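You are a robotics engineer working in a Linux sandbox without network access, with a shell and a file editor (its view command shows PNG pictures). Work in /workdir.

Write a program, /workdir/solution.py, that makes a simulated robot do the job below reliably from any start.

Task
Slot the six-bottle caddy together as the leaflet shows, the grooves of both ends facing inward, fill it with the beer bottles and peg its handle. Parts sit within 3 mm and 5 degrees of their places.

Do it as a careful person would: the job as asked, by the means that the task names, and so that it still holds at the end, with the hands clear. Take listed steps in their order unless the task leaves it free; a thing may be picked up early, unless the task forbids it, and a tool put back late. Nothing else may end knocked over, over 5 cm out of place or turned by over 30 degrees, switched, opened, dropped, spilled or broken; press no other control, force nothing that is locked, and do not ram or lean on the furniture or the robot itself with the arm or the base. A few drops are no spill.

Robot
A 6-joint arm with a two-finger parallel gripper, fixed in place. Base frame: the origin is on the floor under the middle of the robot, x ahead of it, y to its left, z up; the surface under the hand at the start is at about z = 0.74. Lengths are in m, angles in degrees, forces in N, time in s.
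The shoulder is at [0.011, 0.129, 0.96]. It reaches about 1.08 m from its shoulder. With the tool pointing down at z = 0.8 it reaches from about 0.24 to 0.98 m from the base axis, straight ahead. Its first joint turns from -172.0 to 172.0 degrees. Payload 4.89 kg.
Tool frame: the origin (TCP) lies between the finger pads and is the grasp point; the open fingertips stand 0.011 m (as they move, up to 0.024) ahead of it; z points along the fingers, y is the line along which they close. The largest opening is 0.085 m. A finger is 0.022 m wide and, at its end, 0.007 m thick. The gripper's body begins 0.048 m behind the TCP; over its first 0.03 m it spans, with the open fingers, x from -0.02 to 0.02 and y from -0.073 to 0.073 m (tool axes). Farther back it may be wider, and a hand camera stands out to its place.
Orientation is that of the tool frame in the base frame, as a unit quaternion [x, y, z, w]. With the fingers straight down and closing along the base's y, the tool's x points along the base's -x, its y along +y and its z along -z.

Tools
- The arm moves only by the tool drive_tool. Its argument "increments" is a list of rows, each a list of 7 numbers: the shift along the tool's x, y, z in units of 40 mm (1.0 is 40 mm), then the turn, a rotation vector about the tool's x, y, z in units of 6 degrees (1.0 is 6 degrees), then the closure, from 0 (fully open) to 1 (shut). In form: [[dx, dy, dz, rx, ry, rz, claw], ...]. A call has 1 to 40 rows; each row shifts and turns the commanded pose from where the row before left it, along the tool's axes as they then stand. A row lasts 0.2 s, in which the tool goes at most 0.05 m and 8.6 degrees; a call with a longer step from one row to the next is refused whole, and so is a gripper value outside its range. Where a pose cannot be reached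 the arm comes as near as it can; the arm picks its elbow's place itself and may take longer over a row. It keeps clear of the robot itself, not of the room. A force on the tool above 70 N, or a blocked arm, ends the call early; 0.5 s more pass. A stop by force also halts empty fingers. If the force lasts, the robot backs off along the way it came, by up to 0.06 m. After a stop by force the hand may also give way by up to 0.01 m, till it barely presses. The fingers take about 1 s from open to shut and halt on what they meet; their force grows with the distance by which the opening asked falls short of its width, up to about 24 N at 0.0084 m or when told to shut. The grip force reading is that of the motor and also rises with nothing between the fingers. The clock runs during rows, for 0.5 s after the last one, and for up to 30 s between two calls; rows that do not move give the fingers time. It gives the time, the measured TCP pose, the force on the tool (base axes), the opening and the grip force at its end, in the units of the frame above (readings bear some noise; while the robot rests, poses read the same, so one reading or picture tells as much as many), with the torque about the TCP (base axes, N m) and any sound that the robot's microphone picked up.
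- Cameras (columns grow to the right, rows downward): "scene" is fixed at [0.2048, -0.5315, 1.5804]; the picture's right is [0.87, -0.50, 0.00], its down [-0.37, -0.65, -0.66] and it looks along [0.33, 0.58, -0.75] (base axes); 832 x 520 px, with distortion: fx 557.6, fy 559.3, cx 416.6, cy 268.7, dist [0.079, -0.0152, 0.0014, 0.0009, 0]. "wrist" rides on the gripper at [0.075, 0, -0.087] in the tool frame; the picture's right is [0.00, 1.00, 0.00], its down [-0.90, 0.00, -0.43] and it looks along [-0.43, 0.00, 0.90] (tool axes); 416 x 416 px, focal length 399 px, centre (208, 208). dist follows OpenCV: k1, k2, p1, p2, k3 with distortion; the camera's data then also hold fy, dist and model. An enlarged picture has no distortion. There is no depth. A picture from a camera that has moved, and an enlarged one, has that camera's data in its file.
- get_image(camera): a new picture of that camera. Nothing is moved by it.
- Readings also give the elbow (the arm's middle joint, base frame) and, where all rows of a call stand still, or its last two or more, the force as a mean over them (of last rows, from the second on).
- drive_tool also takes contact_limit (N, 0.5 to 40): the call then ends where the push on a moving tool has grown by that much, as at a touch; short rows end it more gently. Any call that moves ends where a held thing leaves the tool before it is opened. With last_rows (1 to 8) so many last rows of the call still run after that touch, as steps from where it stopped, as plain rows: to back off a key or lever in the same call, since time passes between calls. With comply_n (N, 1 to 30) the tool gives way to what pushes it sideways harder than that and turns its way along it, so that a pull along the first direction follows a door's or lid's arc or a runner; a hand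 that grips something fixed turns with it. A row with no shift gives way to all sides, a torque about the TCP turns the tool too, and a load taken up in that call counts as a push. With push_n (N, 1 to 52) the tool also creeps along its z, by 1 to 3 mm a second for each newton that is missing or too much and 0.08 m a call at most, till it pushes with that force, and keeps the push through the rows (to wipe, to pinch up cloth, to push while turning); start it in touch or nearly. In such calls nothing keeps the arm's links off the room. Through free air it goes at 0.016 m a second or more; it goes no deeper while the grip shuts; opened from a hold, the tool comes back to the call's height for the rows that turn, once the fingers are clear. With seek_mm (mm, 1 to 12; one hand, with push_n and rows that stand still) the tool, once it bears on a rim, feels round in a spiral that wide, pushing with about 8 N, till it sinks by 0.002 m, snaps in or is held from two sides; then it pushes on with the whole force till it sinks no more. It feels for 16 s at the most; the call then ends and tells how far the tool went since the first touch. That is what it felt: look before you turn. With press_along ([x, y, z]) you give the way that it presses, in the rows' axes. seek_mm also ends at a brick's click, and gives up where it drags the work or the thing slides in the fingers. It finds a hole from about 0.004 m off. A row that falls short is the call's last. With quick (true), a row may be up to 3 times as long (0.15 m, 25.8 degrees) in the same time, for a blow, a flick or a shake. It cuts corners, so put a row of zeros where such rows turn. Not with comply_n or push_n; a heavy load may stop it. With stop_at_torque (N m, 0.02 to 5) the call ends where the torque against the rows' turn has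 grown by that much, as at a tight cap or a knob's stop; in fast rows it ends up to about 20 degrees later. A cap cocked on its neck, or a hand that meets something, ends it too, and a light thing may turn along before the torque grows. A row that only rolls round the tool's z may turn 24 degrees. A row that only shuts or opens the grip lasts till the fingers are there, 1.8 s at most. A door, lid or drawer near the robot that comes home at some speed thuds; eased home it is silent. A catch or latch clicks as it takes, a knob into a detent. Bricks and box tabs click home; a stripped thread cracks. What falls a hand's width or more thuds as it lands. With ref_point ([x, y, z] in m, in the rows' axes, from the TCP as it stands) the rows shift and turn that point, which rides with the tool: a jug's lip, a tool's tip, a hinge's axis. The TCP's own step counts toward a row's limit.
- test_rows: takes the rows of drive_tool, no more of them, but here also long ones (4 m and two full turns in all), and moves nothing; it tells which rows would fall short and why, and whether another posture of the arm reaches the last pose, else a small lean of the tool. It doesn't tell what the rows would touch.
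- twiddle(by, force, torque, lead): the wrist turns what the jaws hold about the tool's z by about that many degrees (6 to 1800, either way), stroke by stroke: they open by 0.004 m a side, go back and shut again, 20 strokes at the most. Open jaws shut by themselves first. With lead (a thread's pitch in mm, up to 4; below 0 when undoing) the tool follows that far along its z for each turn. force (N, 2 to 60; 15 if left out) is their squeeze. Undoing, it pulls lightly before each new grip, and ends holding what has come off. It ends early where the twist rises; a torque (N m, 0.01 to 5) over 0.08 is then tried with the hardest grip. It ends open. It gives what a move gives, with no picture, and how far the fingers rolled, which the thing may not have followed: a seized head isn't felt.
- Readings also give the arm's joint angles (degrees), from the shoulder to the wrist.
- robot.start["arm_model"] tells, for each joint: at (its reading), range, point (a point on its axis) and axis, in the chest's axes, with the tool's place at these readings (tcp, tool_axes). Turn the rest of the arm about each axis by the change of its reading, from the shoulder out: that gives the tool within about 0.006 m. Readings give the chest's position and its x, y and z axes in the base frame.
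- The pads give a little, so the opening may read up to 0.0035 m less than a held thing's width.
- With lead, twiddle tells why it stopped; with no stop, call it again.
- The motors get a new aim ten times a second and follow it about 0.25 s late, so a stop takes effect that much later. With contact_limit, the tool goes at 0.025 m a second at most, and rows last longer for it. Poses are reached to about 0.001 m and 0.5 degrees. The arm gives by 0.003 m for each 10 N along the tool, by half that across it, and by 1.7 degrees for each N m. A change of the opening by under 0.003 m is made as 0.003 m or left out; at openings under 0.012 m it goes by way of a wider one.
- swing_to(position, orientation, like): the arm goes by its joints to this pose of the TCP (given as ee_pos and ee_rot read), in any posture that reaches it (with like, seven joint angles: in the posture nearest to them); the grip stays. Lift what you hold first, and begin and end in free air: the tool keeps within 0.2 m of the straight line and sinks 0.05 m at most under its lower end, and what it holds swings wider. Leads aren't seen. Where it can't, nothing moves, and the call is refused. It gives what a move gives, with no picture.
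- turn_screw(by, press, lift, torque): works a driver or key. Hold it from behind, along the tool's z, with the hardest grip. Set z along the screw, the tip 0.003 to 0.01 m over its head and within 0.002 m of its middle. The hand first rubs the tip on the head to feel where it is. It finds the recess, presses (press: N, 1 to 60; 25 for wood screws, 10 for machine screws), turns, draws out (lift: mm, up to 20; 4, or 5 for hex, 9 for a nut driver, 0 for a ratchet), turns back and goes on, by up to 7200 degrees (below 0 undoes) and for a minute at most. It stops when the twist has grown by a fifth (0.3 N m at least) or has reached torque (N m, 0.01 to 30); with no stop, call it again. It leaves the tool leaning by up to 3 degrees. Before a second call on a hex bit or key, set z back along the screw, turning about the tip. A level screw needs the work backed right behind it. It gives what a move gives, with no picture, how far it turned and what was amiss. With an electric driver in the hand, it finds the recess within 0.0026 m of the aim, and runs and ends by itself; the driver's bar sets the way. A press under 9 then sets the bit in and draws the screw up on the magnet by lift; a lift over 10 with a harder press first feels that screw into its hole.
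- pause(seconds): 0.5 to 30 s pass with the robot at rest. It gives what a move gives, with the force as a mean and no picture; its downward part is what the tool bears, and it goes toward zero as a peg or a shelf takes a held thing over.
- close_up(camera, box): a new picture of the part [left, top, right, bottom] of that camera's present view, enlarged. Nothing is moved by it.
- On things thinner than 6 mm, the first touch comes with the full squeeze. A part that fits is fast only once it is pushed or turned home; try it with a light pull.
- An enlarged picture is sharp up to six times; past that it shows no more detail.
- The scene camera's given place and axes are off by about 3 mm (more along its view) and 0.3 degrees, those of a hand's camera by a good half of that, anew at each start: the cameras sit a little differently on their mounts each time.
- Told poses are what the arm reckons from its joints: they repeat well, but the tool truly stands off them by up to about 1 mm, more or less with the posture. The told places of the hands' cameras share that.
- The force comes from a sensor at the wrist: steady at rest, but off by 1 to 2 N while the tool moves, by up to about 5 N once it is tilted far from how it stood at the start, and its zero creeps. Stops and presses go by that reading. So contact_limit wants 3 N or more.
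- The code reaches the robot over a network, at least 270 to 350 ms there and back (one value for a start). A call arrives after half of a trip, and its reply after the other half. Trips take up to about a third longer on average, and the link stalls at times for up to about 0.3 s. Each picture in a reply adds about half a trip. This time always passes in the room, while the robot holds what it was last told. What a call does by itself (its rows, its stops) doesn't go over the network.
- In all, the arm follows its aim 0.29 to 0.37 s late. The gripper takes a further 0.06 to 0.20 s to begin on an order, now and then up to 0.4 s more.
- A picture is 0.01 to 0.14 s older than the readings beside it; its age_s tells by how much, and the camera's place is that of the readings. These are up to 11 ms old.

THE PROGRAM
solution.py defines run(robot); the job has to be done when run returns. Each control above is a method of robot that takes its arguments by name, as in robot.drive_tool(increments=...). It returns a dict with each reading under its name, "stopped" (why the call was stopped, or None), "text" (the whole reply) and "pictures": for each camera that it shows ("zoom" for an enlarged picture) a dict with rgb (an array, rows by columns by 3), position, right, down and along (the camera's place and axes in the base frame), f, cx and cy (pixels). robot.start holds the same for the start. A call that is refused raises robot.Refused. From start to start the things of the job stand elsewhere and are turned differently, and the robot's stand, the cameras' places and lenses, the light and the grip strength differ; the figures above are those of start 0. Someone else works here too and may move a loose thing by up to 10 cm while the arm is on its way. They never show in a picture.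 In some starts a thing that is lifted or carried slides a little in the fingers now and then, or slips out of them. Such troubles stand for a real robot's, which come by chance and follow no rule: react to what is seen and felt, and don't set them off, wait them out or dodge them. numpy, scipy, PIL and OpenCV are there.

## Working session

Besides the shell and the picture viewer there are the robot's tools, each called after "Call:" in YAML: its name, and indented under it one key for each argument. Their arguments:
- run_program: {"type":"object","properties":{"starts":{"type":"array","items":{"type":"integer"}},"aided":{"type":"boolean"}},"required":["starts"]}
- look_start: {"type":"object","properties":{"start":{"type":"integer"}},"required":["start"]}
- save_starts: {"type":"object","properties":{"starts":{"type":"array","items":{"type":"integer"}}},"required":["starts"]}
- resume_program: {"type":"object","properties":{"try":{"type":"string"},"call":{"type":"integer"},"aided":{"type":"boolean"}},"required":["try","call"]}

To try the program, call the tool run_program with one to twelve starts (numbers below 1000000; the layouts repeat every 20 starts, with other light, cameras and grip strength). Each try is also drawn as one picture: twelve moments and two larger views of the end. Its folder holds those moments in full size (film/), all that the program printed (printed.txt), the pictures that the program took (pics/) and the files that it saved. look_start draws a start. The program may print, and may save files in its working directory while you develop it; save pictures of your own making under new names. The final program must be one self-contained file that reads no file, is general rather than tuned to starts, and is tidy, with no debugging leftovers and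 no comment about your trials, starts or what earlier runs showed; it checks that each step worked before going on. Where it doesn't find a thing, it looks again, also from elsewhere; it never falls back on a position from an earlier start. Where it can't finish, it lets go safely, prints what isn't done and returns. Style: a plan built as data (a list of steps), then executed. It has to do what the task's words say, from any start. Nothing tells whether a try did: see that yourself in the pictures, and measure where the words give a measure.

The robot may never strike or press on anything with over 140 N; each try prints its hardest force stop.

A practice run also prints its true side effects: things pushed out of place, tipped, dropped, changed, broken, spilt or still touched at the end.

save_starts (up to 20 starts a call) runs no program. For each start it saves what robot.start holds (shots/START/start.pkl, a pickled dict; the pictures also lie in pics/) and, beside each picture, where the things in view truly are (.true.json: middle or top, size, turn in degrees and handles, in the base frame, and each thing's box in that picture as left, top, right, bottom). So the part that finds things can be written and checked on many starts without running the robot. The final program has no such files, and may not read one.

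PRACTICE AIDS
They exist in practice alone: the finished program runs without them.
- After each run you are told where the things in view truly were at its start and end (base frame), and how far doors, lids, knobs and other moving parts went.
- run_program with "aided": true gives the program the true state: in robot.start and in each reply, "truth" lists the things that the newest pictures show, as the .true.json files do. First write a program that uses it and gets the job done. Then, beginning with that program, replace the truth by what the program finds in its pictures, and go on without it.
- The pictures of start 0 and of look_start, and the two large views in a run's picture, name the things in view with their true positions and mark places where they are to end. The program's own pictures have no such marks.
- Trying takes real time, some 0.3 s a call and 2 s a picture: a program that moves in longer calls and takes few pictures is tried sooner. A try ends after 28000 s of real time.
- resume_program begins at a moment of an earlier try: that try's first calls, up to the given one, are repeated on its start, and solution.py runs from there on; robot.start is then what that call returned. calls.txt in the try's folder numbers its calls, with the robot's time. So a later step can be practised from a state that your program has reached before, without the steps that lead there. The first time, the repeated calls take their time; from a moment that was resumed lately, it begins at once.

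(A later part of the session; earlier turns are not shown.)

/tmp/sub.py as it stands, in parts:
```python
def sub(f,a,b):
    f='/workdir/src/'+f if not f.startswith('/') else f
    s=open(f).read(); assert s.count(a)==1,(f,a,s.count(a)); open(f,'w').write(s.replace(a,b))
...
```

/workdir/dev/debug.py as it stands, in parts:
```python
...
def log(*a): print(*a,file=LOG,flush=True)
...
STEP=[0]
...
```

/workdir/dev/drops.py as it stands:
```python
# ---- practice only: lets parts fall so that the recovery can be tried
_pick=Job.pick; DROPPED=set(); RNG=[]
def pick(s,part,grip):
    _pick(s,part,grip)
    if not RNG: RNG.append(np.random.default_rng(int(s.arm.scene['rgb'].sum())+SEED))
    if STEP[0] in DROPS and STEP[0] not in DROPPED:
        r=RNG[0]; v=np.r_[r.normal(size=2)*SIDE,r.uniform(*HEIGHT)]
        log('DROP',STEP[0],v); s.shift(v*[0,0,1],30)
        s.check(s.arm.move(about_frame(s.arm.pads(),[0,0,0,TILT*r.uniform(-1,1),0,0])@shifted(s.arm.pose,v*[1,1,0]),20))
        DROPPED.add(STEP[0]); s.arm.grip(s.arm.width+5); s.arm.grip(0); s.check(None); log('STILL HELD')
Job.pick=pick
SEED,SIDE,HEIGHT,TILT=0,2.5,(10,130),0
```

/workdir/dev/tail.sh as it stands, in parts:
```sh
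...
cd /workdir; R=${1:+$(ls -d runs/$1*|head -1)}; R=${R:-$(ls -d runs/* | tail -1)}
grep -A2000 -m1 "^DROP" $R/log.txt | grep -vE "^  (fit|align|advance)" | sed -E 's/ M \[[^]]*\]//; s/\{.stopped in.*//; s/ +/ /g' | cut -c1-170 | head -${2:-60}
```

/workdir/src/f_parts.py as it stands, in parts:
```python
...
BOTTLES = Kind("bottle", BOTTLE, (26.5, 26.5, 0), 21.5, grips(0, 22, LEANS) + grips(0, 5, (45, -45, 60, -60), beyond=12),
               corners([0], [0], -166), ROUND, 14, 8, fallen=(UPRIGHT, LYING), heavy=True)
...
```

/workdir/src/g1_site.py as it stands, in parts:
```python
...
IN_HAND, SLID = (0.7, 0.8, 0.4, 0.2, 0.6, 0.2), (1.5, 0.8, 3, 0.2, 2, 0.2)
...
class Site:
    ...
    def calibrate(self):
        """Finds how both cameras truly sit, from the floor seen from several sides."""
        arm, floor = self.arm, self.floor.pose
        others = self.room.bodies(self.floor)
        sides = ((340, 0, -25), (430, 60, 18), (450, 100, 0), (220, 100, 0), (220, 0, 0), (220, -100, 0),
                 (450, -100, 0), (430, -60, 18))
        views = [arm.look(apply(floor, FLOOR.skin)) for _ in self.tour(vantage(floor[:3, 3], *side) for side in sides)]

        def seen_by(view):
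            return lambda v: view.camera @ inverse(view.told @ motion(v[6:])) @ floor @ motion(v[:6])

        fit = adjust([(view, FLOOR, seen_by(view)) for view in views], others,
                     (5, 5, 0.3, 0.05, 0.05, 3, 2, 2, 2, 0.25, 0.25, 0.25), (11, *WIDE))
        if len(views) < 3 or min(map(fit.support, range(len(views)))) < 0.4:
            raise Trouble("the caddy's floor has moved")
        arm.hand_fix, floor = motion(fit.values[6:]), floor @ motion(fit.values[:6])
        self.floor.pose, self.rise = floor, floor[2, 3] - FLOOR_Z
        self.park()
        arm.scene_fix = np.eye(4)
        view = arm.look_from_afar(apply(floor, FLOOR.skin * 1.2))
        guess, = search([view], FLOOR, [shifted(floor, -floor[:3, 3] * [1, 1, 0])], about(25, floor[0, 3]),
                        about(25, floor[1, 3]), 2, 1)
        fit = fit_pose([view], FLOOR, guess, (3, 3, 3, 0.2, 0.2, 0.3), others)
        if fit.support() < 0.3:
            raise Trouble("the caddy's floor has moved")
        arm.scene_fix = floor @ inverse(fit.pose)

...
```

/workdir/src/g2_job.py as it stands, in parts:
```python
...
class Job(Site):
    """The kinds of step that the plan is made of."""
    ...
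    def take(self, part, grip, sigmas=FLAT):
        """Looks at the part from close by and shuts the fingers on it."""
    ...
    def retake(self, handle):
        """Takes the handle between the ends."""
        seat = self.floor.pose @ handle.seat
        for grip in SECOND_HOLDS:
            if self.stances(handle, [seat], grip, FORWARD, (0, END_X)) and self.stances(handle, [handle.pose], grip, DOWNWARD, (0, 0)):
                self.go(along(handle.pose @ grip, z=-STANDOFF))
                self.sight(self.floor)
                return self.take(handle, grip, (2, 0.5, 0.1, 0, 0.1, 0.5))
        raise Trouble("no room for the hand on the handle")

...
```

View /workdir/view/p.png

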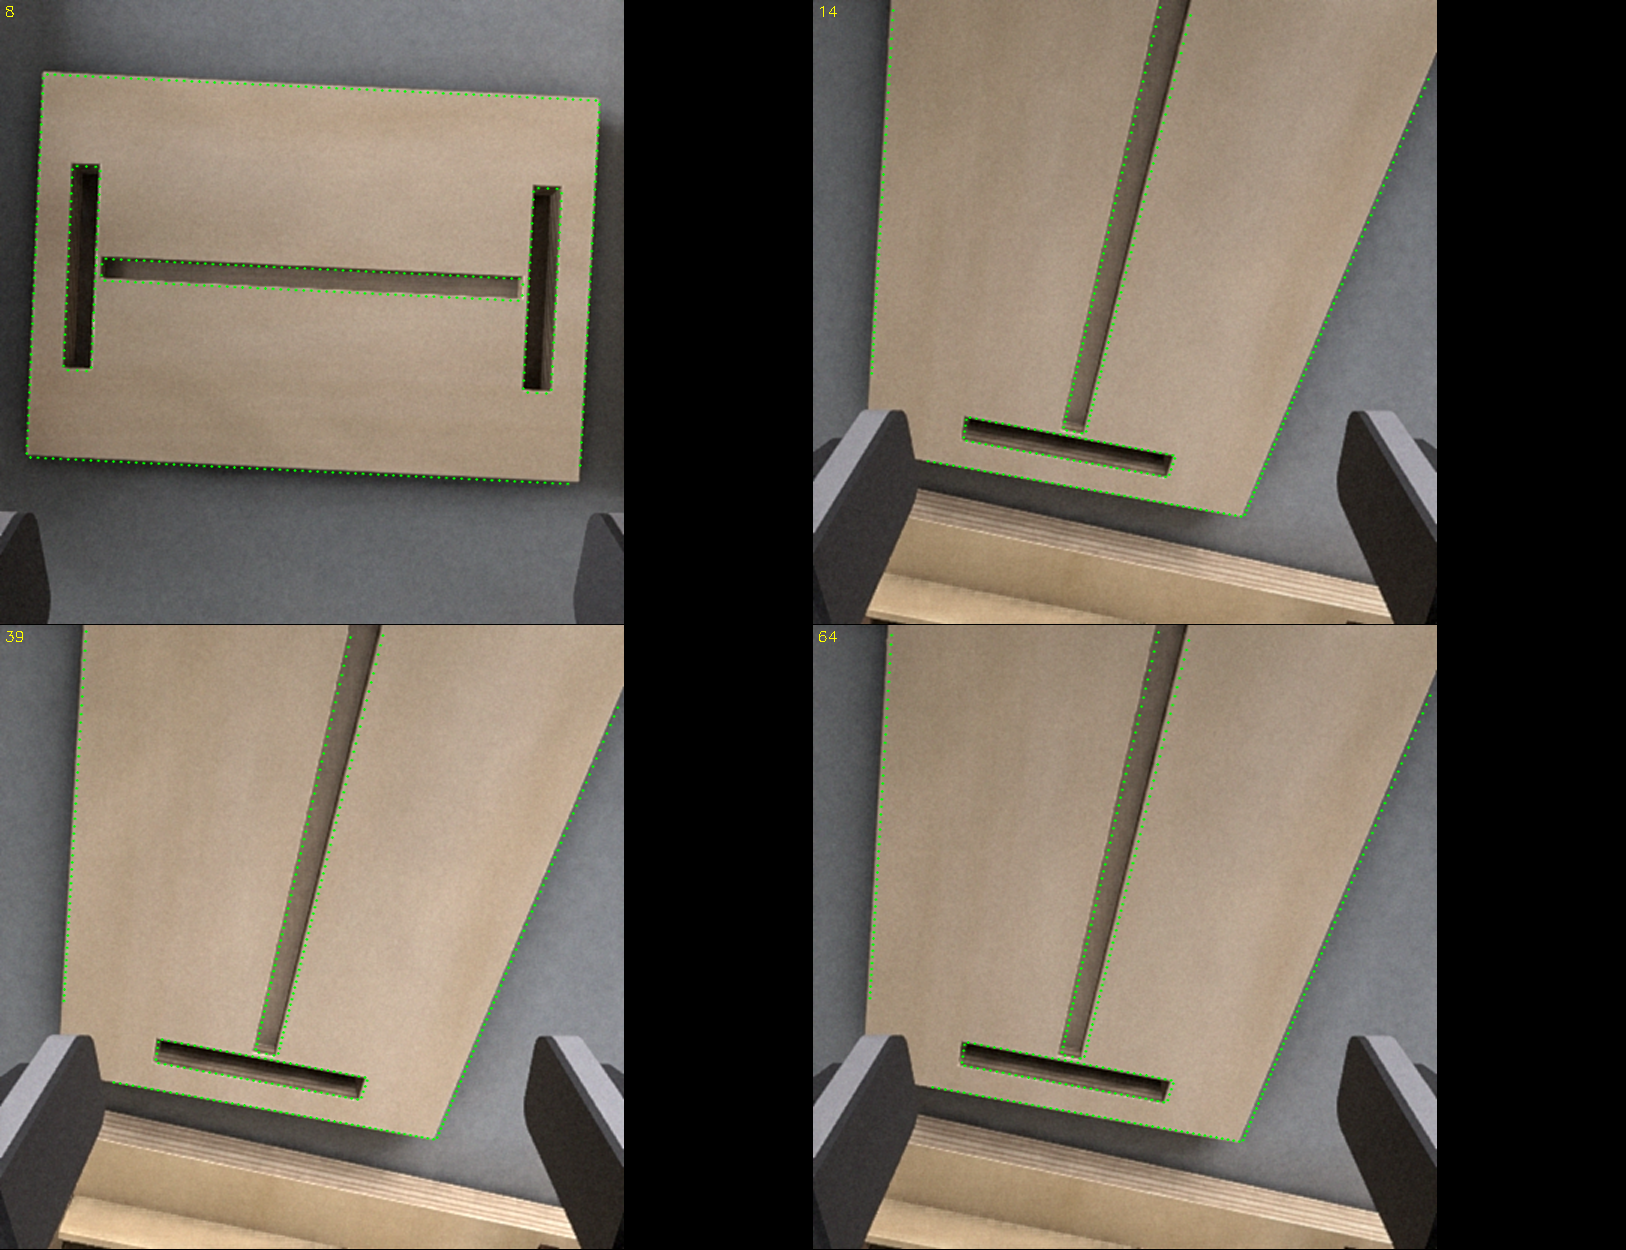

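```bash
cd /workdir; python3 - <<'E'
exec(open('/tmp/sub.py').read())
sub('g1_site.py',"min(map(fit.support, range(len(views)))) < 0.4","min(map(fit.support, range(len(views)))) < 0.2")
import glob,re
for R in sorted(glob.glob('runs/05*')):
    t=open(R+'/log.txt').read()
    if 'STEP 20' not in t: continue
    t=t[t.index('STEP 19'):t.index('STEP 20')]
    looks=[float(a) for a in re.findall(r'^  fit \[\d+\] \[ ?(-?[\d.]+)',t,re.M)]
    hs=re.findall(r'^  handle \[[\d, ]+\] \[ *(-?[\d.]+)',t,re.M)
    ho=re.findall(r'^  holes (\[.*?\]) \[+ *(-?[\d.]+)',t,re.M)
    sl=re.findall(r'^  (?:SLID|rehold).*(\[.*\])',t,re.M)
    print(R[5:],'find',hs,'looks',looks,'miss',[h[1] for h in ho],ho[-1][0],sl)
E
```

```text
051_start136 find ['-94.24', '-1.2'] looks [0.67, 0.12] miss ['0.11', '-1.41'] [0.05 0.45] []
051_start139 find ['-99.48', '-0.32'] looks [-0.26, -0.15] miss ['-0.08', '0.92', '0.05'] [0.82 0.98] []
051_start143 find ['-97.86', '-2.04'] looks [0.61, 0.47] miss ['-0.21', '-2.06'] [-0.03  1.18] []
051_start144 find ['-100.36', '-0.42'] looks [0.36, -0.06] miss ['0.05', '-0.03'] [0.59 0.  ] []
051_start145 find ['-101.3', '-1.52'] looks [0.44, -0.02] miss ['-0.74', '-0.73', '-1.01'] [0.06 0.31] []
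051_start146 find ['-100.84', '-0.53'] looks [-0.07, 0.67] miss ['0.25', '-0.35', '-0.11', '-1.35'] [-1.32  0.1 ] []
051_start148 find ['-102.5', '-1.64'] looks [0.16, 0.41] miss ['0.45', '-1.75'] [-0.47  1.4 ] []
051_start149 find ['-101.02', '-1.53'] looks [-0.04, 0.02] miss ['0.33', '-0.04', '-1.21'] [0.22 0.09] []
051_start150 find ['-103.21', '-2.14'] looks [-0.08, 1.07] miss ['-0.45', '-2.07'] [0.02 0.06] []
051_start151 find ['-101.4', '-0.59'] looks [-0.11, 0.38] miss ['-0.02', '-0.8'] [0.34 0.26] []
052_start153 find ['-101.16', '1.38'] looks [0.0, -1.52] miss ['-0.41', '0.14', '0.95'] [-0.02  0.24] []
052_start154 find ['-99.59', '-0.04'] looks [0.6, -0.43] miss ['0.14', '0.02', '1.51', '-0.19'] [-2.76 -0.22] []
052_start155 find ['-100.23', '-1.95'] looks [-0.48, 0.71] miss ['-0.68', '-1.41'] [ 0.07 -0.05] []
052_start156 find ['-103.2', '-2.59'] looks [0.45, 0.91] miss ['-0.16', '0.58', '-0.01', '-2.09'] [0.66 0.62] []
052_start158 find ['-104.36', '0.58'] looks [-0.18, -0.96] miss ['-0.36', '0.54', '0.39'] [-0.76  1.2 ] []
052_start159 find ['-101.22', '-2.46', '-2.42', '-2.33'] looks [0.1, 0.28, 0.09, 0.18] miss ['1.06', '-2.19', '-1.31', '-2.12'] [-0.   -0.31] []
052_start160 find ['-100.4', '0.69'] looks [-0.15, -0.39] miss ['-1.84', '0.97', '0.79'] [-0.1   0.07] []
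052_start161 find ['-102.27', '-0.29'] looks [-0.37, 0.14] miss ['-0.63', '-0.07'] [-0.41 -0.71] []
052_start162 find ['-97.43', '-0.12'] looks [0.12, -0.12] miss ['-0.94', '1.42', '0.05'] [-0.42 -0.09] []
```

```bash
cd /workdir; python3 - <<'E'
exec(open('/tmp/sub.py').read())
sub('g2_job.py',"self.take(handle, grip, (2, 0.5, 0.1, 0, 0.1, 0.5))","self.take(handle, grip, (0, 0.5, 0.1, 0, 0.1, 0.5))")
E
cat > /tmp/dr.py <<'E'
SEED,SIDE=1,4
_pick2=Job.pick; EXTRA_DROP=[]
def pick(s,part,grip):
    global DROPS,HEIGHT,TILT
    if not EXTRA_DROP: EXTRA_DROP.append([9,10,11,13,16,18,20,10][int(s.arm.scene['rgb'].sum())%8])
    DROPS={7,EXTRA_DROP[0]}
    HEIGHT,TILT=((110,220),7) if STEP[0]==7 else ((10,60),0) if part.kind is BOTTLES else ((20,130),3)
    _pick2(s,part,grip)
Job.pick=pick
E
rm -rf runs/051_*; EXTRA="dev/drops.py /tmp/dr.py" dev/build.sh; cp -r src src_053
```

```text
(no output)
```

Call:
run_program:
  starts: [163,164,165,166,167,168,169,170,171,172,173,174]

```text
start 163: the program ran to its end; ended at 1598 s after 770 calls; force stops 0; side effects: none; picture: runs/053_start163/film.png
truly, at the start (base frame, m): caddy floor middle [0.653, 0.07, 0.749], turned -164.0 degrees; caddy end middle [0.704, 0.507, 0.854], turned -94.0 degrees; handle peg middle [0.572, -0.14, 0.766], turned 92.0 degrees; caddy end middle [0.688, -0.34, 0.854], turned 92.0 degrees; handle peg middle [0.672, -0.137, 0.766], turned 92.0 degrees; maple slat middle [0.68, 0.425, 0.765], turned -4.0 degrees; maple slat middle [0.673, 0.323, 0.765], turned -4.0 degrees; red slat middle [0.683, 0.458, 0.765], turned -4.0 degrees; red slat middle [0.675, 0.357, 0.765], turned -4.0 degrees; maple slat middle [0.67, 0.289, 0.765], turned -4.0 degrees; maple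 slat middle [0.678, 0.391, 0.765], turned -4.0 degrees; long divider middle [0.499, 0.403, 0.784], turned -94.0 degrees; short divider middle [0.548, 0.473, 0.781], turned -94.0 degrees; short divider middle [0.538, 0.327, 0.781], turned -94.0 degrees; small beer bottle middle [0.524, -0.201, 0.837], turned -148.0 degrees; small beer bottle middle [0.624, -0.198, 0.837], turned -123.0 degrees
truly, at the end (base frame, m): caddy floor middle [0.654, 0.071, 0.749], turned -164.0 degrees; caddy end middle [0.752, 0.099, 0.852], turned -164.0 degrees; handle peg middle [0.542, 0.038, 0.952], turned 111.0 degrees; caddy end middle [0.556, 0.042, 0.852], turned 16.0 degrees; handle peg middle [0.766, 0.103, 0.952], turned 32.0 degrees; maple slat middle [0.673, 0.007, 0.772], turned 16.0 degrees; maple slat middle [0.635, 0.134, 0.828], turned 16.0 degrees; red slat middle [0.672, 0.007, 0.8], turned 16.0 degrees; red slat middle [0.636, 0.134, 0.8], turned 16.0 degrees; maple slat middle [0.672, 0.007, 0.828], turned 16.0 degrees; maple slat middle [0.636, 0.134, 0.772], turned 16.0 degrees; long divider middle [0.654, 0.071, 0.785], turned -164.0 degrees; short divider middle [0.622, 0.061, 0.788], turned 106.0 degrees; short divider middle [0.686, 0.079, 0.788], turned 106.0 degrees; small beer bottle middle [0.58, 0.083, 0.841], turned -105.0 degrees; small beer bottle middle [0.646, 0.103, 0.841], turned -110.0 degrees
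7 200 the maple slat slipped out of the fingers
8 256 no way to bring the maple slat to its place
13 445 the bottle slipped out of the fingers
done

start 164: the program ran to its end; ended at 1719 s after 798 calls; force stops 0; side effects: none; picture: runs/053_start164/film.png
truly, at the start (base frame, m): caddy floor middle [0.748, 0.14, 0.749], turned -88.0 degrees; caddy end middle [0.773, 0.559, 0.854], turned -91.0 degrees; handle peg middle [0.61, -0.356, 0.746], turned 178.0 degrees; caddy end middle [0.776, -0.299, 0.854], turned 87.0 degrees; handle peg middle [0.776, -0.095, 0.766], turned 87.0 degrees; maple slat middle [0.754, 0.476, 0.765], turned -1.0 degrees; maple slat middle [0.752, 0.374, 0.765], turned -1.0 degrees; red slat middle [0.754, 0.51, 0.765], turned -1.0 degrees; red slat middle [0.753, 0.408, 0.765], turned -1.0 degrees; maple slat middle [0.752, 0.34, 0.765], turned -1.0 degrees; maple slat middle [0.753, 0.442, 0.765], turned -1.0 degrees; long divider middle [0.574, 0.444, 0.784], turned -91.0 degrees; short divider middle [0.619, 0.516, 0.781], turned -91.0 degrees; short divider middle [0.617, 0.37, 0.781], turned -91.0 degrees; small beer bottle middle [0.623, -0.147, 0.837], turned -153.0 degrees; small beer bottle middle [0.723, -0.152, 0.837], turned -128.0 degrees
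truly, at the end (base frame, m): caddy floor middle [0.748, 0.141, 0.749], turned -88.0 degrees; caddy end middle [0.753, 0.039, 0.852], turned 92.0 degrees; handle peg middle [0.754, 0.025, 0.952], turned 81.0 degrees; caddy end middle [0.745, 0.244, 0.852], turned -88.0 degrees; handle peg middle [0.744, 0.259, 0.952], turned 108.0 degrees; maple slat middle [0.683, 0.138, 0.828], turned -88.0 degrees; red slat middle [0.683, 0.138, 0.8], turned -88.0 degrees; maple slat middle [0.814, 0.143, 0.828], turned -88.0 degrees; maple slat middle [0.683, 0.138, 0.772], turned -88.0 degrees; long divider middle [0.749, 0.142, 0.785], turned 92.0 degrees; short divider middle [0.75, 0.108, 0.788], turned -178.0 degrees; short divider middle [0.747, 0.175, 0.788], turned -178.0 degrees; small beer bottle middle [0.717, 0.073, 0.841], turned -176.0 degrees; small beer bottle middle [0.714, 0.141, 0.841], turned -92.0 degrees; small beer bottle middle [0.712, 0.206, 0.841], turned -8.0 degrees; small beer bottle middle [0.786, 0.076, 0.841], turned 17.0 degrees
7 205 the maple slat slipped out of the fingers
8 264 no way to bring the maple slat to its place
18 617 the handle slipped out of the fingers
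21 739 the peg is not where it was
done

start 165: the program ran to its end; ended at 2001 s after 922 calls; force stops 0; side effects: none; picture: runs/053_start165/film.png
truly, at the start (base frame, m): caddy floor middle [0.758, 0.101, 0.749], turned 2.0 degrees; caddy end middle [0.82, 0.502, 0.854], turned -95.0 degrees; handle peg middle [0.631, -0.149, 0.766], turned 96.0 degrees; caddy end middle [0.762, -0.34, 0.854], turned 96.0 degrees; handle peg middle [0.884, -0.269, 0.762], turned 107.0 degrees; maple slat middle [0.794, 0.42, 0.765], turned -5.0 degrees; maple slat middle [0.785, 0.319, 0.765], turned -5.0 degrees; red slat middle [0.797, 0.454, 0.765], turned -5.0 degrees; red slat middle [0.788, 0.353, 0.765], turned -5.0 degrees; maple slat middle [0.782, 0.285, 0.765], turned -5.0 degrees; maple slat middle [0.791, 0.386, 0.765], turned -5.0 degrees; long divider middle [0.613, 0.403, 0.784], turned -95.0 degrees; short divider middle [0.663, 0.472, 0.781], turned -95.0 degrees; short divider middle [0.65, 0.326, 0.781], turned -95.0 degrees; small beer bottle middle [0.588, -0.214, 0.837], turned -144.0 degrees; small beer bottle middle [0.687, -0.203, 0.837], turned -119.0 degrees
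truly, at the end (base frame, m): caddy floor middle [0.757, 0.103, 0.749], turned 1.0 degrees; caddy end middle [0.655, 0.102, 0.852], turned 1.0 degrees; handle peg middle [0.641, 0.101, 0.952], turned 122.0 degrees; caddy end middle [0.859, 0.106, 0.852], turned -179.0 degrees; handle peg middle [0.874, 0.106, 0.952], turned 41.0 degrees; maple slat middle [0.759, 0.038, 0.772], turned 1.0 degrees; maple slat middle [0.756, 0.17, 0.828], turned 1.0 degrees; red slat middle [0.759, 0.038, 0.8], turned 1.0 degrees; red slat middle [0.756, 0.169, 0.8], turned 1.0 degrees; maple slat middle [0.759, 0.038, 0.828], turned 1.0 degrees; maple slat middle [0.756, 0.169, 0.772], turned 1.0 degrees; long divider middle [0.757, 0.103, 0.785], turned -179.0 degrees; short divider middle [0.723, 0.103, 0.788], turned -89.0 degrees; short divider middle [0.791, 0.104, 0.788], turned 91.0 degrees; small beer bottle middle [0.689, 0.135, 0.841], turned -118.0 degrees; small beer bottle middle [0.756, 0.137, 0.841], turned -94.0 degrees
7 222 the maple slat slipped out of the fingers
8 286 no way to bring the maple slat to its place
8 304 no way to bring the maple slat to its place
8 313 the fingers missed the maple slat
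8 350 no way to bring the maple slat to its place
16 684 the bottle slipped out of the fingers
20 849 the peg is not where it was
done

start 166: the program ran to its end; ended at 1737 s after 834 calls; force stops 0; side effects: none; picture: runs/053_start166/film.png
truly, at the start (base frame, m): caddy floor middle [0.612, 0.13, 0.749], turned -93.0 degrees; caddy end middle [0.661, 0.552, 0.854], turned -94.0 degrees; caddy end middle [0.632, -0.286, 0.854], turned 90.0 degrees; handle peg middle [0.474, -0.314, 0.762], turned -68.0 degrees; maple slat middle [0.638, 0.47, 0.765], turned -4.0 degrees; maple slat middle [0.631, 0.368, 0.765], turned -4.0 degrees; red slat middle [0.64, 0.503, 0.765], turned -4.0 degrees; red slat middle [0.633, 0.402, 0.765], turned -4.0 degrees; maple slat middle [0.629, 0.334, 0.765], turned -4.0 degrees; maple slat middle [0.636, 0.436, 0.765], turned -4.0 degrees; long divider middle [0.457, 0.447, 0.784], turned -94.0 degrees; short divider middle [0.505, 0.517, 0.781], turned -94.0 degrees; short divider middle [0.496, 0.371, 0.781], turned -94.0 degrees; small beer bottle middle [0.472, -0.142, 0.837], turned -150.0 degrees; small beer bottle middle [0.572, -0.142, 0.837], turned -125.0 degrees; small beer bottle middle [0.672, -0.142, 0.837], turned -100.0 degrees
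truly, at the end (base frame, m): caddy floor middle [0.614, 0.132, 0.749], turned -93.0 degrees; caddy end middle [0.619, 0.234, 0.852], turned -93.0 degrees; handle peg middle [0.607, 0.014, 0.952], turned 133.0 degrees; caddy end middle [0.609, 0.03, 0.852], turned 87.0 degrees; handle peg middle [0.619, 0.248, 0.952], turned -33.0 degrees; maple slat middle [0.548, 0.136, 0.828], turned -93.0 degrees; red slat middle [0.549, 0.136, 0.8], turned 87.0 degrees; maple slat middle [0.68, 0.129, 0.828], turned 87.0 degrees; maple slat middle [0.549, 0.136, 0.772], turned 87.0 degrees; long divider middle [0.614, 0.132, 0.785], turned -93.0 degrees; short divider middle [0.612, 0.098, 0.788], turned 177.0 degrees; short divider middle [0.615, 0.165, 0.788], turned 177.0 degrees; small beer bottle middle [0.577, 0.066, 0.841], turned 177.0 degrees; small beer bottle middle [0.581, 0.134, 0.841], turned -98.0 degrees; small beer bottle middle [0.584, 0.2, 0.841], turned -13.0 degrees; small beer bottle middle [0.644, 0.063, 0.841], turned 13.0 degrees
7 222 the maple slat slipped out of the fingers
8 285 no way to bring the maple slat to its place
18 633 the handle slipped out of the fingers
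20 733 the peg is not where it was
done

start 167: the program ran to its end; ended at 1545 s after 764 calls; force stops 0; side effects: none; picture: runs/053_start167/film.png
truly, at the start (base frame, m): caddy floor middle [0.642, 0.181, 0.749], turned -99.0 degrees; caddy end middle [0.711, 0.601, 0.854], turned -95.0 degrees; handle peg middle [0.563, -0.045, 0.766], turned 90.0 degrees; caddy end middle [0.672, -0.249, 0.854], turned 90.0 degrees; handle peg middle [0.663, -0.045, 0.766], turned 90.0 degrees; maple slat middle [0.685, 0.519, 0.765], turned -5.0 degrees; maple slat middle [0.676, 0.418, 0.765], turned -5.0 degrees; red slat middle [0.688, 0.553, 0.765], turned -5.0 degrees; red slat middle [0.679, 0.451, 0.765], turned -5.0 degrees; maple slat middle [0.673, 0.384, 0.765], turned -5.0 degrees; maple slat middle [0.682, 0.485, 0.765], turned -5.0 degrees; long divider middle [0.504, 0.501, 0.784], turned -95.0 degrees; short divider middle [0.554, 0.57, 0.781], turned -95.0 degrees; short divider middle [0.541, 0.425, 0.781], turned -95.0 degrees; small beer bottle middle [0.513, -0.104, 0.837], turned -150.0 degrees; small beer bottle middle [0.613, -0.105, 0.837], turned -125.0 degrees
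truly, at the end (base frame, m): caddy floor middle [0.643, 0.182, 0.749], turned -99.0 degrees; caddy end middle [0.626, 0.081, 0.852], turned 81.0 degrees; handle peg middle [0.623, 0.066, 0.952], turned 126.0 degrees; caddy end middle [0.659, 0.283, 0.852], turned -99.0 degrees; handle peg middle [0.662, 0.296, 0.952], turned 121.0 degrees; maple slat middle [0.708, 0.173, 0.828], turned 81.0 degrees; red slat middle [0.578, 0.194, 0.8], turned 81.0 degrees; maple slat middle [0.578, 0.194, 0.828], turned 81.0 degrees; maple slat middle [0.578, 0.193, 0.772], turned 81.0 degrees; short divider middle [0.638, 0.149, 0.788], turned 171.0 degrees; short divider middle [0.649, 0.216, 0.788], turned 171.0 degrees; small beer bottle middle [0.599, 0.122, 0.841], turned 171.0 degrees; small beer bottle middle [0.61, 0.187, 0.841], turned -104.0 degrees; small beer bottle middle [0.62, 0.254, 0.841], turned -19.0 degrees; small beer bottle middle [0.665, 0.111, 0.841], turned 6.0 degrees; small beer bottle middle [0.675, 0.176, 0.841], turned -29.0 degrees
7 217 the maple slat slipped out of the fingers
20 694 the peg slipped out of the fingers
20 707 the peg is not where it was
done

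start 168: the program ran to its end; ended at 1604 s after 800 calls; force stops 0; side effects: none; picture: runs/053_start168/film.png
truly, at the start (base frame, m): caddy floor middle [0.705, 0.06, 0.749], turned -169.0 degrees; caddy end middle [0.742, 0.513, 0.854], turned -88.0 degrees; handle peg middle [0.637, -0.141, 0.766], turned 90.0 degrees; caddy end middle [0.745, -0.346, 0.854], turned 90.0 degrees; handle peg middle [0.737, -0.142, 0.766], turned 90.0 degrees; maple slat middle [0.727, 0.429, 0.765], turned 2.0 degrees; maple slat middle [0.731, 0.327, 0.765], turned 2.0 degrees; red slat middle [0.726, 0.463, 0.765], turned 2.0 degrees; red slat middle [0.73, 0.361, 0.765], turned 2.0 degrees; maple slat middle [0.732, 0.293, 0.765], turned 2.0 degrees; maple slat middle [0.728, 0.395, 0.765], turned 2.0 degrees; long divider middle [0.549, 0.388, 0.784], turned -88.0 degrees; short divider middle [0.59, 0.462, 0.781], turned -88.0 degrees; short divider middle [0.596, 0.317, 0.781], turned -88.0 degrees; small beer bottle middle [0.587, -0.201, 0.837], turned -150.0 degrees; small beer bottle middle [0.687, -0.202, 0.837], turned -125.0 degrees
truly, at the end (base frame, m): caddy floor middle [0.705, 0.06, 0.749], turned -169.0 degrees; caddy end middle [0.806, 0.079, 0.852], turned -169.0 degrees; handle peg middle [0.591, 0.038, 0.952], turned 106.0 degrees; caddy end middle [0.605, 0.041, 0.852], turned 11.0 degrees; handle peg middle [0.82, 0.082, 0.952], turned 27.0 degrees; maple slat middle [0.718, -0.005, 0.772], turned 11.0 degrees; maple slat middle [0.718, -0.005, 0.828], turned 11.0 degrees; red slat middle [0.718, -0.005, 0.8], turned 11.0 degrees; red slat middle [0.693, 0.125, 0.8], turned 11.0 degrees; maple slat middle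 [0.693, 0.124, 0.828], turned 11.0 degrees; maple slat middle [0.693, 0.125, 0.772], turned 11.0 degrees; long divider middle [0.705, 0.06, 0.785], turned -169.0 degrees; short divider middle [0.673, 0.054, 0.788], turned -79.0 degrees; short divider middle [0.738, 0.066, 0.788], turned 101.0 degrees; small beer bottle middle [0.632, 0.081, 0.841], turned -109.0 degrees; small beer bottle middle [0.699, 0.094, 0.841], turned -84.0 degrees
7 222 the maple slat slipped out of the fingers
10 372 the short divider slipped out of the fingers
done

start 169: the program ran to its end; ended at 1839 s after 850 calls; force stops 0; side effects: none; picture: runs/053_start169/film.png
truly, at the start (base frame, m): caddy floor middle [0.738, 0.189, 0.749], turned -92.0 degrees; caddy end middle [0.782, 0.608, 0.854], turned -90.0 degrees; handle peg middle [0.639, -0.036, 0.766], turned 91.0 degrees; caddy end middle [0.753, -0.238, 0.854], turned 91.0 degrees; handle peg middle [0.739, -0.034, 0.766], turned 91.0 degrees; maple slat middle [0.764, 0.524, 0.765], turned 0.0 degrees; maple slat middle [0.764, 0.422, 0.765], turned 0.0 degrees; red slat middle [0.764, 0.558, 0.765], turned 0.0 degrees; red slat middle [0.764, 0.456, 0.765], turned 0.0 degrees; maple slat middle [0.764, 0.388, 0.765], turned 0.0 degrees; maple slat middle [0.764, 0.49, 0.765], turned 0.0 degrees; long divider middle [0.585, 0.49, 0.784], turned -90.0 degrees; short divider middle [0.629, 0.563, 0.781], turned -90.0 degrees; short divider middle [0.629, 0.417, 0.781], turned -90.0 degrees; small beer bottle middle [0.59, -0.097, 0.837], turned -149.0 degrees; small beer bottle middle [0.69, -0.095, 0.837], turned -124.0 degrees
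truly, at the end (base frame, m): caddy floor middle [0.74, 0.19, 0.749], turned -91.0 degrees; caddy end middle [0.738, 0.088, 0.852], turned 89.0 degrees; handle peg middle [0.738, 0.073, 0.952], turned 134.0 degrees; caddy end middle [0.743, 0.293, 0.852], turned -91.0 degrees; handle peg middle [0.743, 0.307, 0.952], turned 106.0 degrees; maple slat middle [0.675, 0.193, 0.828], turned 89.0 degrees; red slat middle [0.807, 0.19, 0.8], turned 89.0 degrees; red slat middle [0.675, 0.193, 0.8], turned 89.0 degrees; maple slat middle [0.806, 0.19, 0.828], turned 89.0 degrees; maple slat middle [0.675, 0.192, 0.772], turned -91.0 degrees; long divider middle [0.74, 0.19, 0.785], turned -91.0 degrees; short divider middle [0.739, 0.157, 0.788], turned -1.0 degrees; short divider middle [0.741, 0.224, 0.788], turned 179.0 degrees; small beer bottle middle [0.705, 0.124, 0.841], turned 178.0 degrees; small beer bottle middle [0.707, 0.191, 0.841], turned -96.0 degrees; small beer bottle middle [0.708, 0.258, 0.841], turned -11.0 degrees
7 246 the maple slat slipped out of the fingers
8 302 no way to bring the maple slat to its place
11 418 the short divider slipped out of the fingers
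11 461 the short divider slipped out of the fingers
done

start 170: the program ran to its end; ended at 1661 s after 845 calls; force stops 0; side effects: none; picture: runs/053_start170/film.png
truly, at the start (base frame, m): caddy floor middle [0.75, 0.135, 0.749], turned -97.0 degrees; caddy end middle [0.732, 0.558, 0.854], turned -90.0 degrees; handle peg middle [0.609, -0.091, 0.766], turned 89.0 degrees; caddy end middle [0.717, -0.296, 0.854], turned 89.0 degrees; handle peg middle [0.709, -0.092, 0.766], turned 89.0 degrees; maple slat middle [0.714, 0.474, 0.765], turned 0.0 degrees; maple slat middle [0.714, 0.372, 0.765], turned 0.0 degrees; red slat middle [0.714, 0.508, 0.765], turned 0.0 degrees; red slat middle [0.714, 0.406, 0.765], turned 0.0 degrees; maple slat middle [0.714, 0.338, 0.765], turned 0.0 degrees; maple slat middle [0.714, 0.44, 0.765], turned 0.0 degrees; long divider middle [0.535, 0.44, 0.784], turned -90.0 degrees; short divider middle [0.579, 0.513, 0.781], turned -90.0 degrees; short divider middle [0.579, 0.367, 0.781], turned -90.0 degrees; small beer bottle middle [0.558, -0.151, 0.837], turned -151.0 degrees; small beer bottle middle [0.658, -0.152, 0.837], turned -126.0 degrees
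truly, at the end (base frame, m): caddy floor middle [0.751, 0.135, 0.749], turned -98.0 degrees; caddy end middle [0.737, 0.033, 0.852], turned 82.0 degrees; handle peg middle [0.734, 0.019, 0.952], turned 128.0 degrees; caddy end middle [0.764, 0.236, 0.852], turned -98.0 degrees; handle peg middle [0.765, 0.251, 0.952], turned 98.0 degrees; maple slat middle [0.685, 0.144, 0.828], turned 82.0 degrees; red slat middle [0.685, 0.144, 0.8], turned 82.0 degrees; maple slat middle [0.816, 0.127, 0.828], turned 82.0 degrees; maple slat middle [0.686, 0.144, 0.772], turned 82.0 degrees; long divider middle [0.75, 0.134, 0.785], turned -98.0 degrees; short divider middle [0.755, 0.168, 0.788], turned 173.0 degrees; short divider middle [0.746, 0.101, 0.788], turned 173.0 degrees; small beer bottle middle [0.709, 0.073, 0.841], turned 172.0 degrees; small beer bottle middle [0.717, 0.139, 0.841], turned -102.0 degrees; small beer bottle middle [0.725, 0.205, 0.841], turned -18.0 degrees; small beer bottle middle [0.775, 0.063, 0.841], turned 7.0 degrees
7 251 the maple slat slipped out of the fingers
8 316 no way to bring the maple slat to its place
10 405 the short divider slipped out of the fingers
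11 460 no way to bring the short divider to its place
done

start 171: the program ran to its end; ended at 1972 s after 917 calls; force stops 0; side effects: none; picture: runs/053_start171/film.png
truly, at the start (base frame, m): caddy floor middle [0.76, 0.034, 0.749], turned -95.0 degrees; caddy end middle [0.782, 0.458, 0.854], turned -90.0 degrees; handle peg middle [0.793, -0.413, 0.762], turned -49.0 degrees; caddy end middle [0.782, -0.386, 0.854], turned 90.0 degrees; handle peg middle [0.596, -0.447, 0.746], turned 9.0 degrees; maple slat middle [0.764, 0.374, 0.765], turned 0.0 degrees; maple slat middle [0.764, 0.272, 0.765], turned 0.0 degrees; red slat middle [0.764, 0.408, 0.765], turned 0.0 degrees; red slat middle [0.764, 0.306, 0.765], turned 0.0 degrees; maple slat middle [0.764, 0.238, 0.765], turned 0.0 degrees; maple slat middle [0.764, 0.34, 0.765], turned 0.0 degrees; short divider middle [0.629, 0.267, 0.781], turned -90.0 degrees; small beer bottle middle [0.622, -0.242, 0.837], turned -150.0 degrees; small beer bottle middle [0.722, -0.242, 0.837], turned -125.0 degrees; small beer bottle middle [0.822, -0.242, 0.837], turned -100.0 degrees; small beer bottle middle [0.622, -0.318, 0.837], turned -75.0 degrees
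truly, at the end (base frame, m): caddy floor middle [0.761, 0.035, 0.749], turned -95.0 degrees; caddy end middle [0.771, 0.136, 0.852], turned -95.0 degrees; handle peg middle [0.771, 0.153, 0.952], turned -16.0 degrees; caddy end middle [0.751, -0.068, 0.852], turned 85.0 degrees; handle peg middle [0.751, -0.08, 0.952], turned 96.0 degrees; maple slat middle [0.826, 0.027, 0.828], turned -95.0 degrees; red slat middle [0.695, 0.04, 0.8], turned -95.0 degrees; maple slat middle [0.695, 0.04, 0.828], turned -95.0 degrees; maple slat middle [0.696, 0.04, 0.772], turned -95.0 degrees; long divider middle [0.761, 0.034, 0.785], turned 85.0 degrees; short divider middle [0.764, 0.068, 0.788], turned 175.0 degrees; small beer bottle middle [0.721, -0.029, 0.841], turned 174.0 degrees; small beer bottle middle [0.727, 0.037, 0.841], turned -102.0 degrees; small beer bottle middle [0.733, 0.104, 0.841], turned -15.0 degrees; small beer bottle middle [0.787, -0.037, 0.841], turned -141.0 degrees; small beer bottle middle [0.794, 0.031, 0.841], turned -25.0 degrees
7 210 the maple slat slipped out of the fingers
10 343 the short divider slipped out of the fingers
20 779 the peg is not where it was
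21 850 the peg is not where it was
done

start 172: the program ran to its end; ended at 1700 s after 848 calls; force stops 0; side effects: none; picture: runs/053_start172/film.png
truly, at the start (base frame, m): caddy floor middle [0.7, 0.037, 0.749], turned -80.0 degrees; caddy end middle [0.732, 0.458, 0.854], turned -90.0 degrees; caddy end middle [0.744, -0.395, 0.854], turned 92.0 degrees; maple slat middle [0.714, 0.374, 0.765], turned 0.0 degrees; maple slat middle [0.714, 0.272, 0.765], turned 0.0 degrees; red slat middle [0.714, 0.408, 0.765], turned 0.0 degrees; red slat middle [0.714, 0.306, 0.765], turned 0.0 degrees; maple slat middle [0.714, 0.238, 0.765], turned 0.0 degrees; maple slat middle [0.714, 0.34, 0.765], turned 0.0 degrees; long divider middle [0.535, 0.34, 0.784], turned -90.0 degrees; short divider middle [0.579, 0.413, 0.781], turned -90.0 degrees; short divider middle [0.579, 0.267, 0.781], turned -90.0 degrees; small beer bottle middle [0.58, -0.255, 0.837], turned -148.0 degrees; small beer bottle middle [0.68, -0.253, 0.837], turned -123.0 degrees; small beer bottle middle [0.779, -0.25, 0.837], turned -98.0 degrees; small beer bottle middle [0.582, -0.331, 0.837], turned -73.0 degrees
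truly, at the end (base frame, m): caddy floor middle [0.702, 0.034, 0.749], turned -80.0 degrees; caddy end middle [0.72, -0.067, 0.852], turned 100.0 degrees; handle peg middle [0.681, 0.148, 0.952], turned 116.0 degrees; caddy end middle [0.685, 0.134, 0.852], turned -80.0 degrees; handle peg middle [0.722, -0.082, 0.952], turned 145.0 degrees; maple slat middle [0.638, 0.022, 0.772], turned -80.0 degrees; maple slat middle [0.638, 0.022, 0.828], turned -80.0 degrees; red slat middle [0.638, 0.022, 0.8], turned -80.0 degrees; maple slat middle [0.767, 0.045, 0.828], turned -80.0 degrees; long divider middle [0.702, 0.034, 0.785], turned 100.0 degrees; short divider middle [0.708, 0.002, 0.788], turned 10.0 degrees; short divider middle [0.697, 0.067, 0.788], turned -170.0 degrees; small beer bottle middle [0.723, 0.106, 0.841], turned -170.0 degrees; small beer bottle middle [0.735, 0.041, 0.841], turned -115.0 degrees; small beer bottle middle [0.747, -0.025, 0.841], turned -150.0 degrees; small beer bottle middle [0.657, 0.095, 0.841], turned 55.0 degrees
7 221 the maple slat slipped out of the fingers
10 350 the short divider slipped out of the fingers
11 406 no way to bring the short divider to its place
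11 415 the short divider is not where it was
11 446 no way to bring the short divider to its place
done

start 173: the program ran to its end; ended at 1966 s after 777 calls; force stops 0; side effects: caddy bottle3 on the floor; picture: runs/053_start173/film.png
truly, at the start (base frame, m): caddy floor middle [0.591, 0.142, 0.749], turned -4.0 degrees; caddy end middle [0.657, 0.549, 0.854], turned -100.0 degrees; handle peg middle [0.37, -0.1, 0.746], turned -97.0 degrees; caddy end middle [0.632, -0.286, 0.854], turned 90.0 degrees; handle peg middle [0.622, -0.082, 0.766], turned 90.0 degrees; maple slat middle [0.625, 0.469, 0.765], turned -10.0 degrees; maple slat middle [0.608, 0.369, 0.765], turned -10.0 degrees; red slat middle [0.631, 0.503, 0.765], turned -10.0 degrees; red slat middle [0.614, 0.402, 0.765], turned -10.0 degrees; maple slat middle [0.602, 0.335, 0.765], turned -10.0 degrees; maple slat middle [0.619, 0.436, 0.765], turned -10.0 degrees; long divider middle [0.443, 0.466, 0.784], turned -100.0 degrees; short divider middle [0.499, 0.53, 0.781], turned -100.0 degrees; short divider middle [0.474, 0.386, 0.781], turned -100.0 degrees; small beer bottle middle [0.472, -0.142, 0.837], turned -150.0 degrees; small beer bottle middle [0.572, -0.142, 0.837], turned -125.0 degrees
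truly, at the end (base frame, m): caddy floor middle [0.591, 0.142, 0.749], turned -4.0 degrees; caddy end middle [0.693, 0.134, 0.852], turned 176.0 degrees; handle peg middle [0.37, -0.1, 0.746], turned -97.0 degrees; caddy end middle [0.488, 0.15, 0.852], turned -4.0 degrees; handle peg middle [0.622, -0.082, 0.766], turned 90.0 degrees; maple slat middle [0.586, 0.076, 0.772], turned -4.0 degrees; maple slat middle [0.596, 0.208, 0.828], turned 176.0 degrees; red slat middle [0.586, 0.076, 0.8], turned -4.0 degrees; red slat middle [0.596, 0.208, 0.8], turned -4.0 degrees; maple slat middle [0.587, 0.077, 0.828], turned -4.0 degrees; maple slat middle [0.596, 0.208, 0.772], turned -4.0 degrees; long divider middle [0.59, 0.142, 0.785], turned 176.0 degrees; short divider middle [0.557, 0.145, 0.788], turned -94.0 degrees; short divider middle [0.624, 0.14, 0.788], turned 86.0 degrees; small beer bottle middle [0.472, -0.142, 0.837], turned -150.0 degrees; small beer bottle middle [0.592, 0.176, 0.841], turned -99.0 degrees
7 213 the maple slat slipped out of the fingers
8 325 no way to bring the maple slat to its place
16 616 the bottle slipped out of the fingers
gave up 16 the bottle was not found where it can be taken

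start 174: the program ran to its end; ended at 1715 s after 843 calls; force stops 0; side effects: none; picture: runs/053_start174/film.png
truly, at the start (base frame, m): caddy floor middle [0.701, 0.119, 0.749], turned -89.0 degrees; caddy end middle [0.711, 0.556, 0.854], turned -92.0 degrees; handle peg middle [0.585, -0.098, 0.766], turned 92.0 degrees; caddy end middle [0.701, -0.298, 0.854], turned 92.0 degrees; handle peg middle [0.685, -0.095, 0.766], turned 92.0 degrees; maple slat middle [0.691, 0.472, 0.765], turned -2.0 degrees; maple slat middle [0.688, 0.37, 0.765], turned -2.0 degrees; red slat middle [0.692, 0.506, 0.765], turned -2.0 degrees; red slat middle [0.689, 0.404, 0.765], turned -2.0 degrees; maple slat middle [0.687, 0.336, 0.765], turned -2.0 degrees; maple slat middle [0.69, 0.438, 0.765], turned -2.0 degrees; long divider middle [0.511, 0.443, 0.784], turned -92.0 degrees; short divider middle [0.557, 0.515, 0.781], turned -92.0 degrees; short divider middle [0.553, 0.369, 0.781], turned -92.0 degrees; small beer bottle middle [0.537, -0.16, 0.837], turned -148.0 degrees; small beer bottle middle [0.637, -0.156, 0.837], turned -123.0 degrees
truly, at the end (base frame, m): caddy floor middle [0.7, 0.118, 0.749], turned -89.0 degrees; caddy end middle [0.699, 0.221, 0.852], turned -89.0 degrees; handle peg middle [0.703, 0.001, 0.952], turned 136.0 degrees; caddy end middle [0.703, 0.016, 0.852], turned 91.0 degrees; handle peg middle [0.698, 0.235, 0.952], turned 105.0 degrees; maple slat middle [0.635, 0.118, 0.828], turned -89.0 degrees; red slat middle [0.635, 0.118, 0.8], turned -89.0 degrees; maple slat middle [0.766, 0.121, 0.828], turned -89.0 degrees; maple slat middle [0.635, 0.117, 0.772], turned -89.0 degrees; short divider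 middle [0.701, 0.085, 0.788], turned -179.0 degrees; short divider middle [0.7, 0.152, 0.788], turned -179.0 degrees; small beer bottle middle [0.668, 0.051, 0.841], turned -179.0 degrees; small beer bottle middle [0.667, 0.117, 0.841], turned -94.0 degrees; small beer bottle middle [0.665, 0.185, 0.841], turned -8.0 degrees; small beer bottle middle [0.736, 0.052, 0.841], turned 17.0 degrees; small beer bottle middle [0.734, 0.118, 0.841], turned -19.0 degrees
7 227 the maple slat slipped out of the fingers
8 296 no way to bring the maple slat to its place
8 339 the maple slat caught on its way
9 369 the long divider slipped out of the fingers
9 393 no way to bring the long divider to its place
done
```

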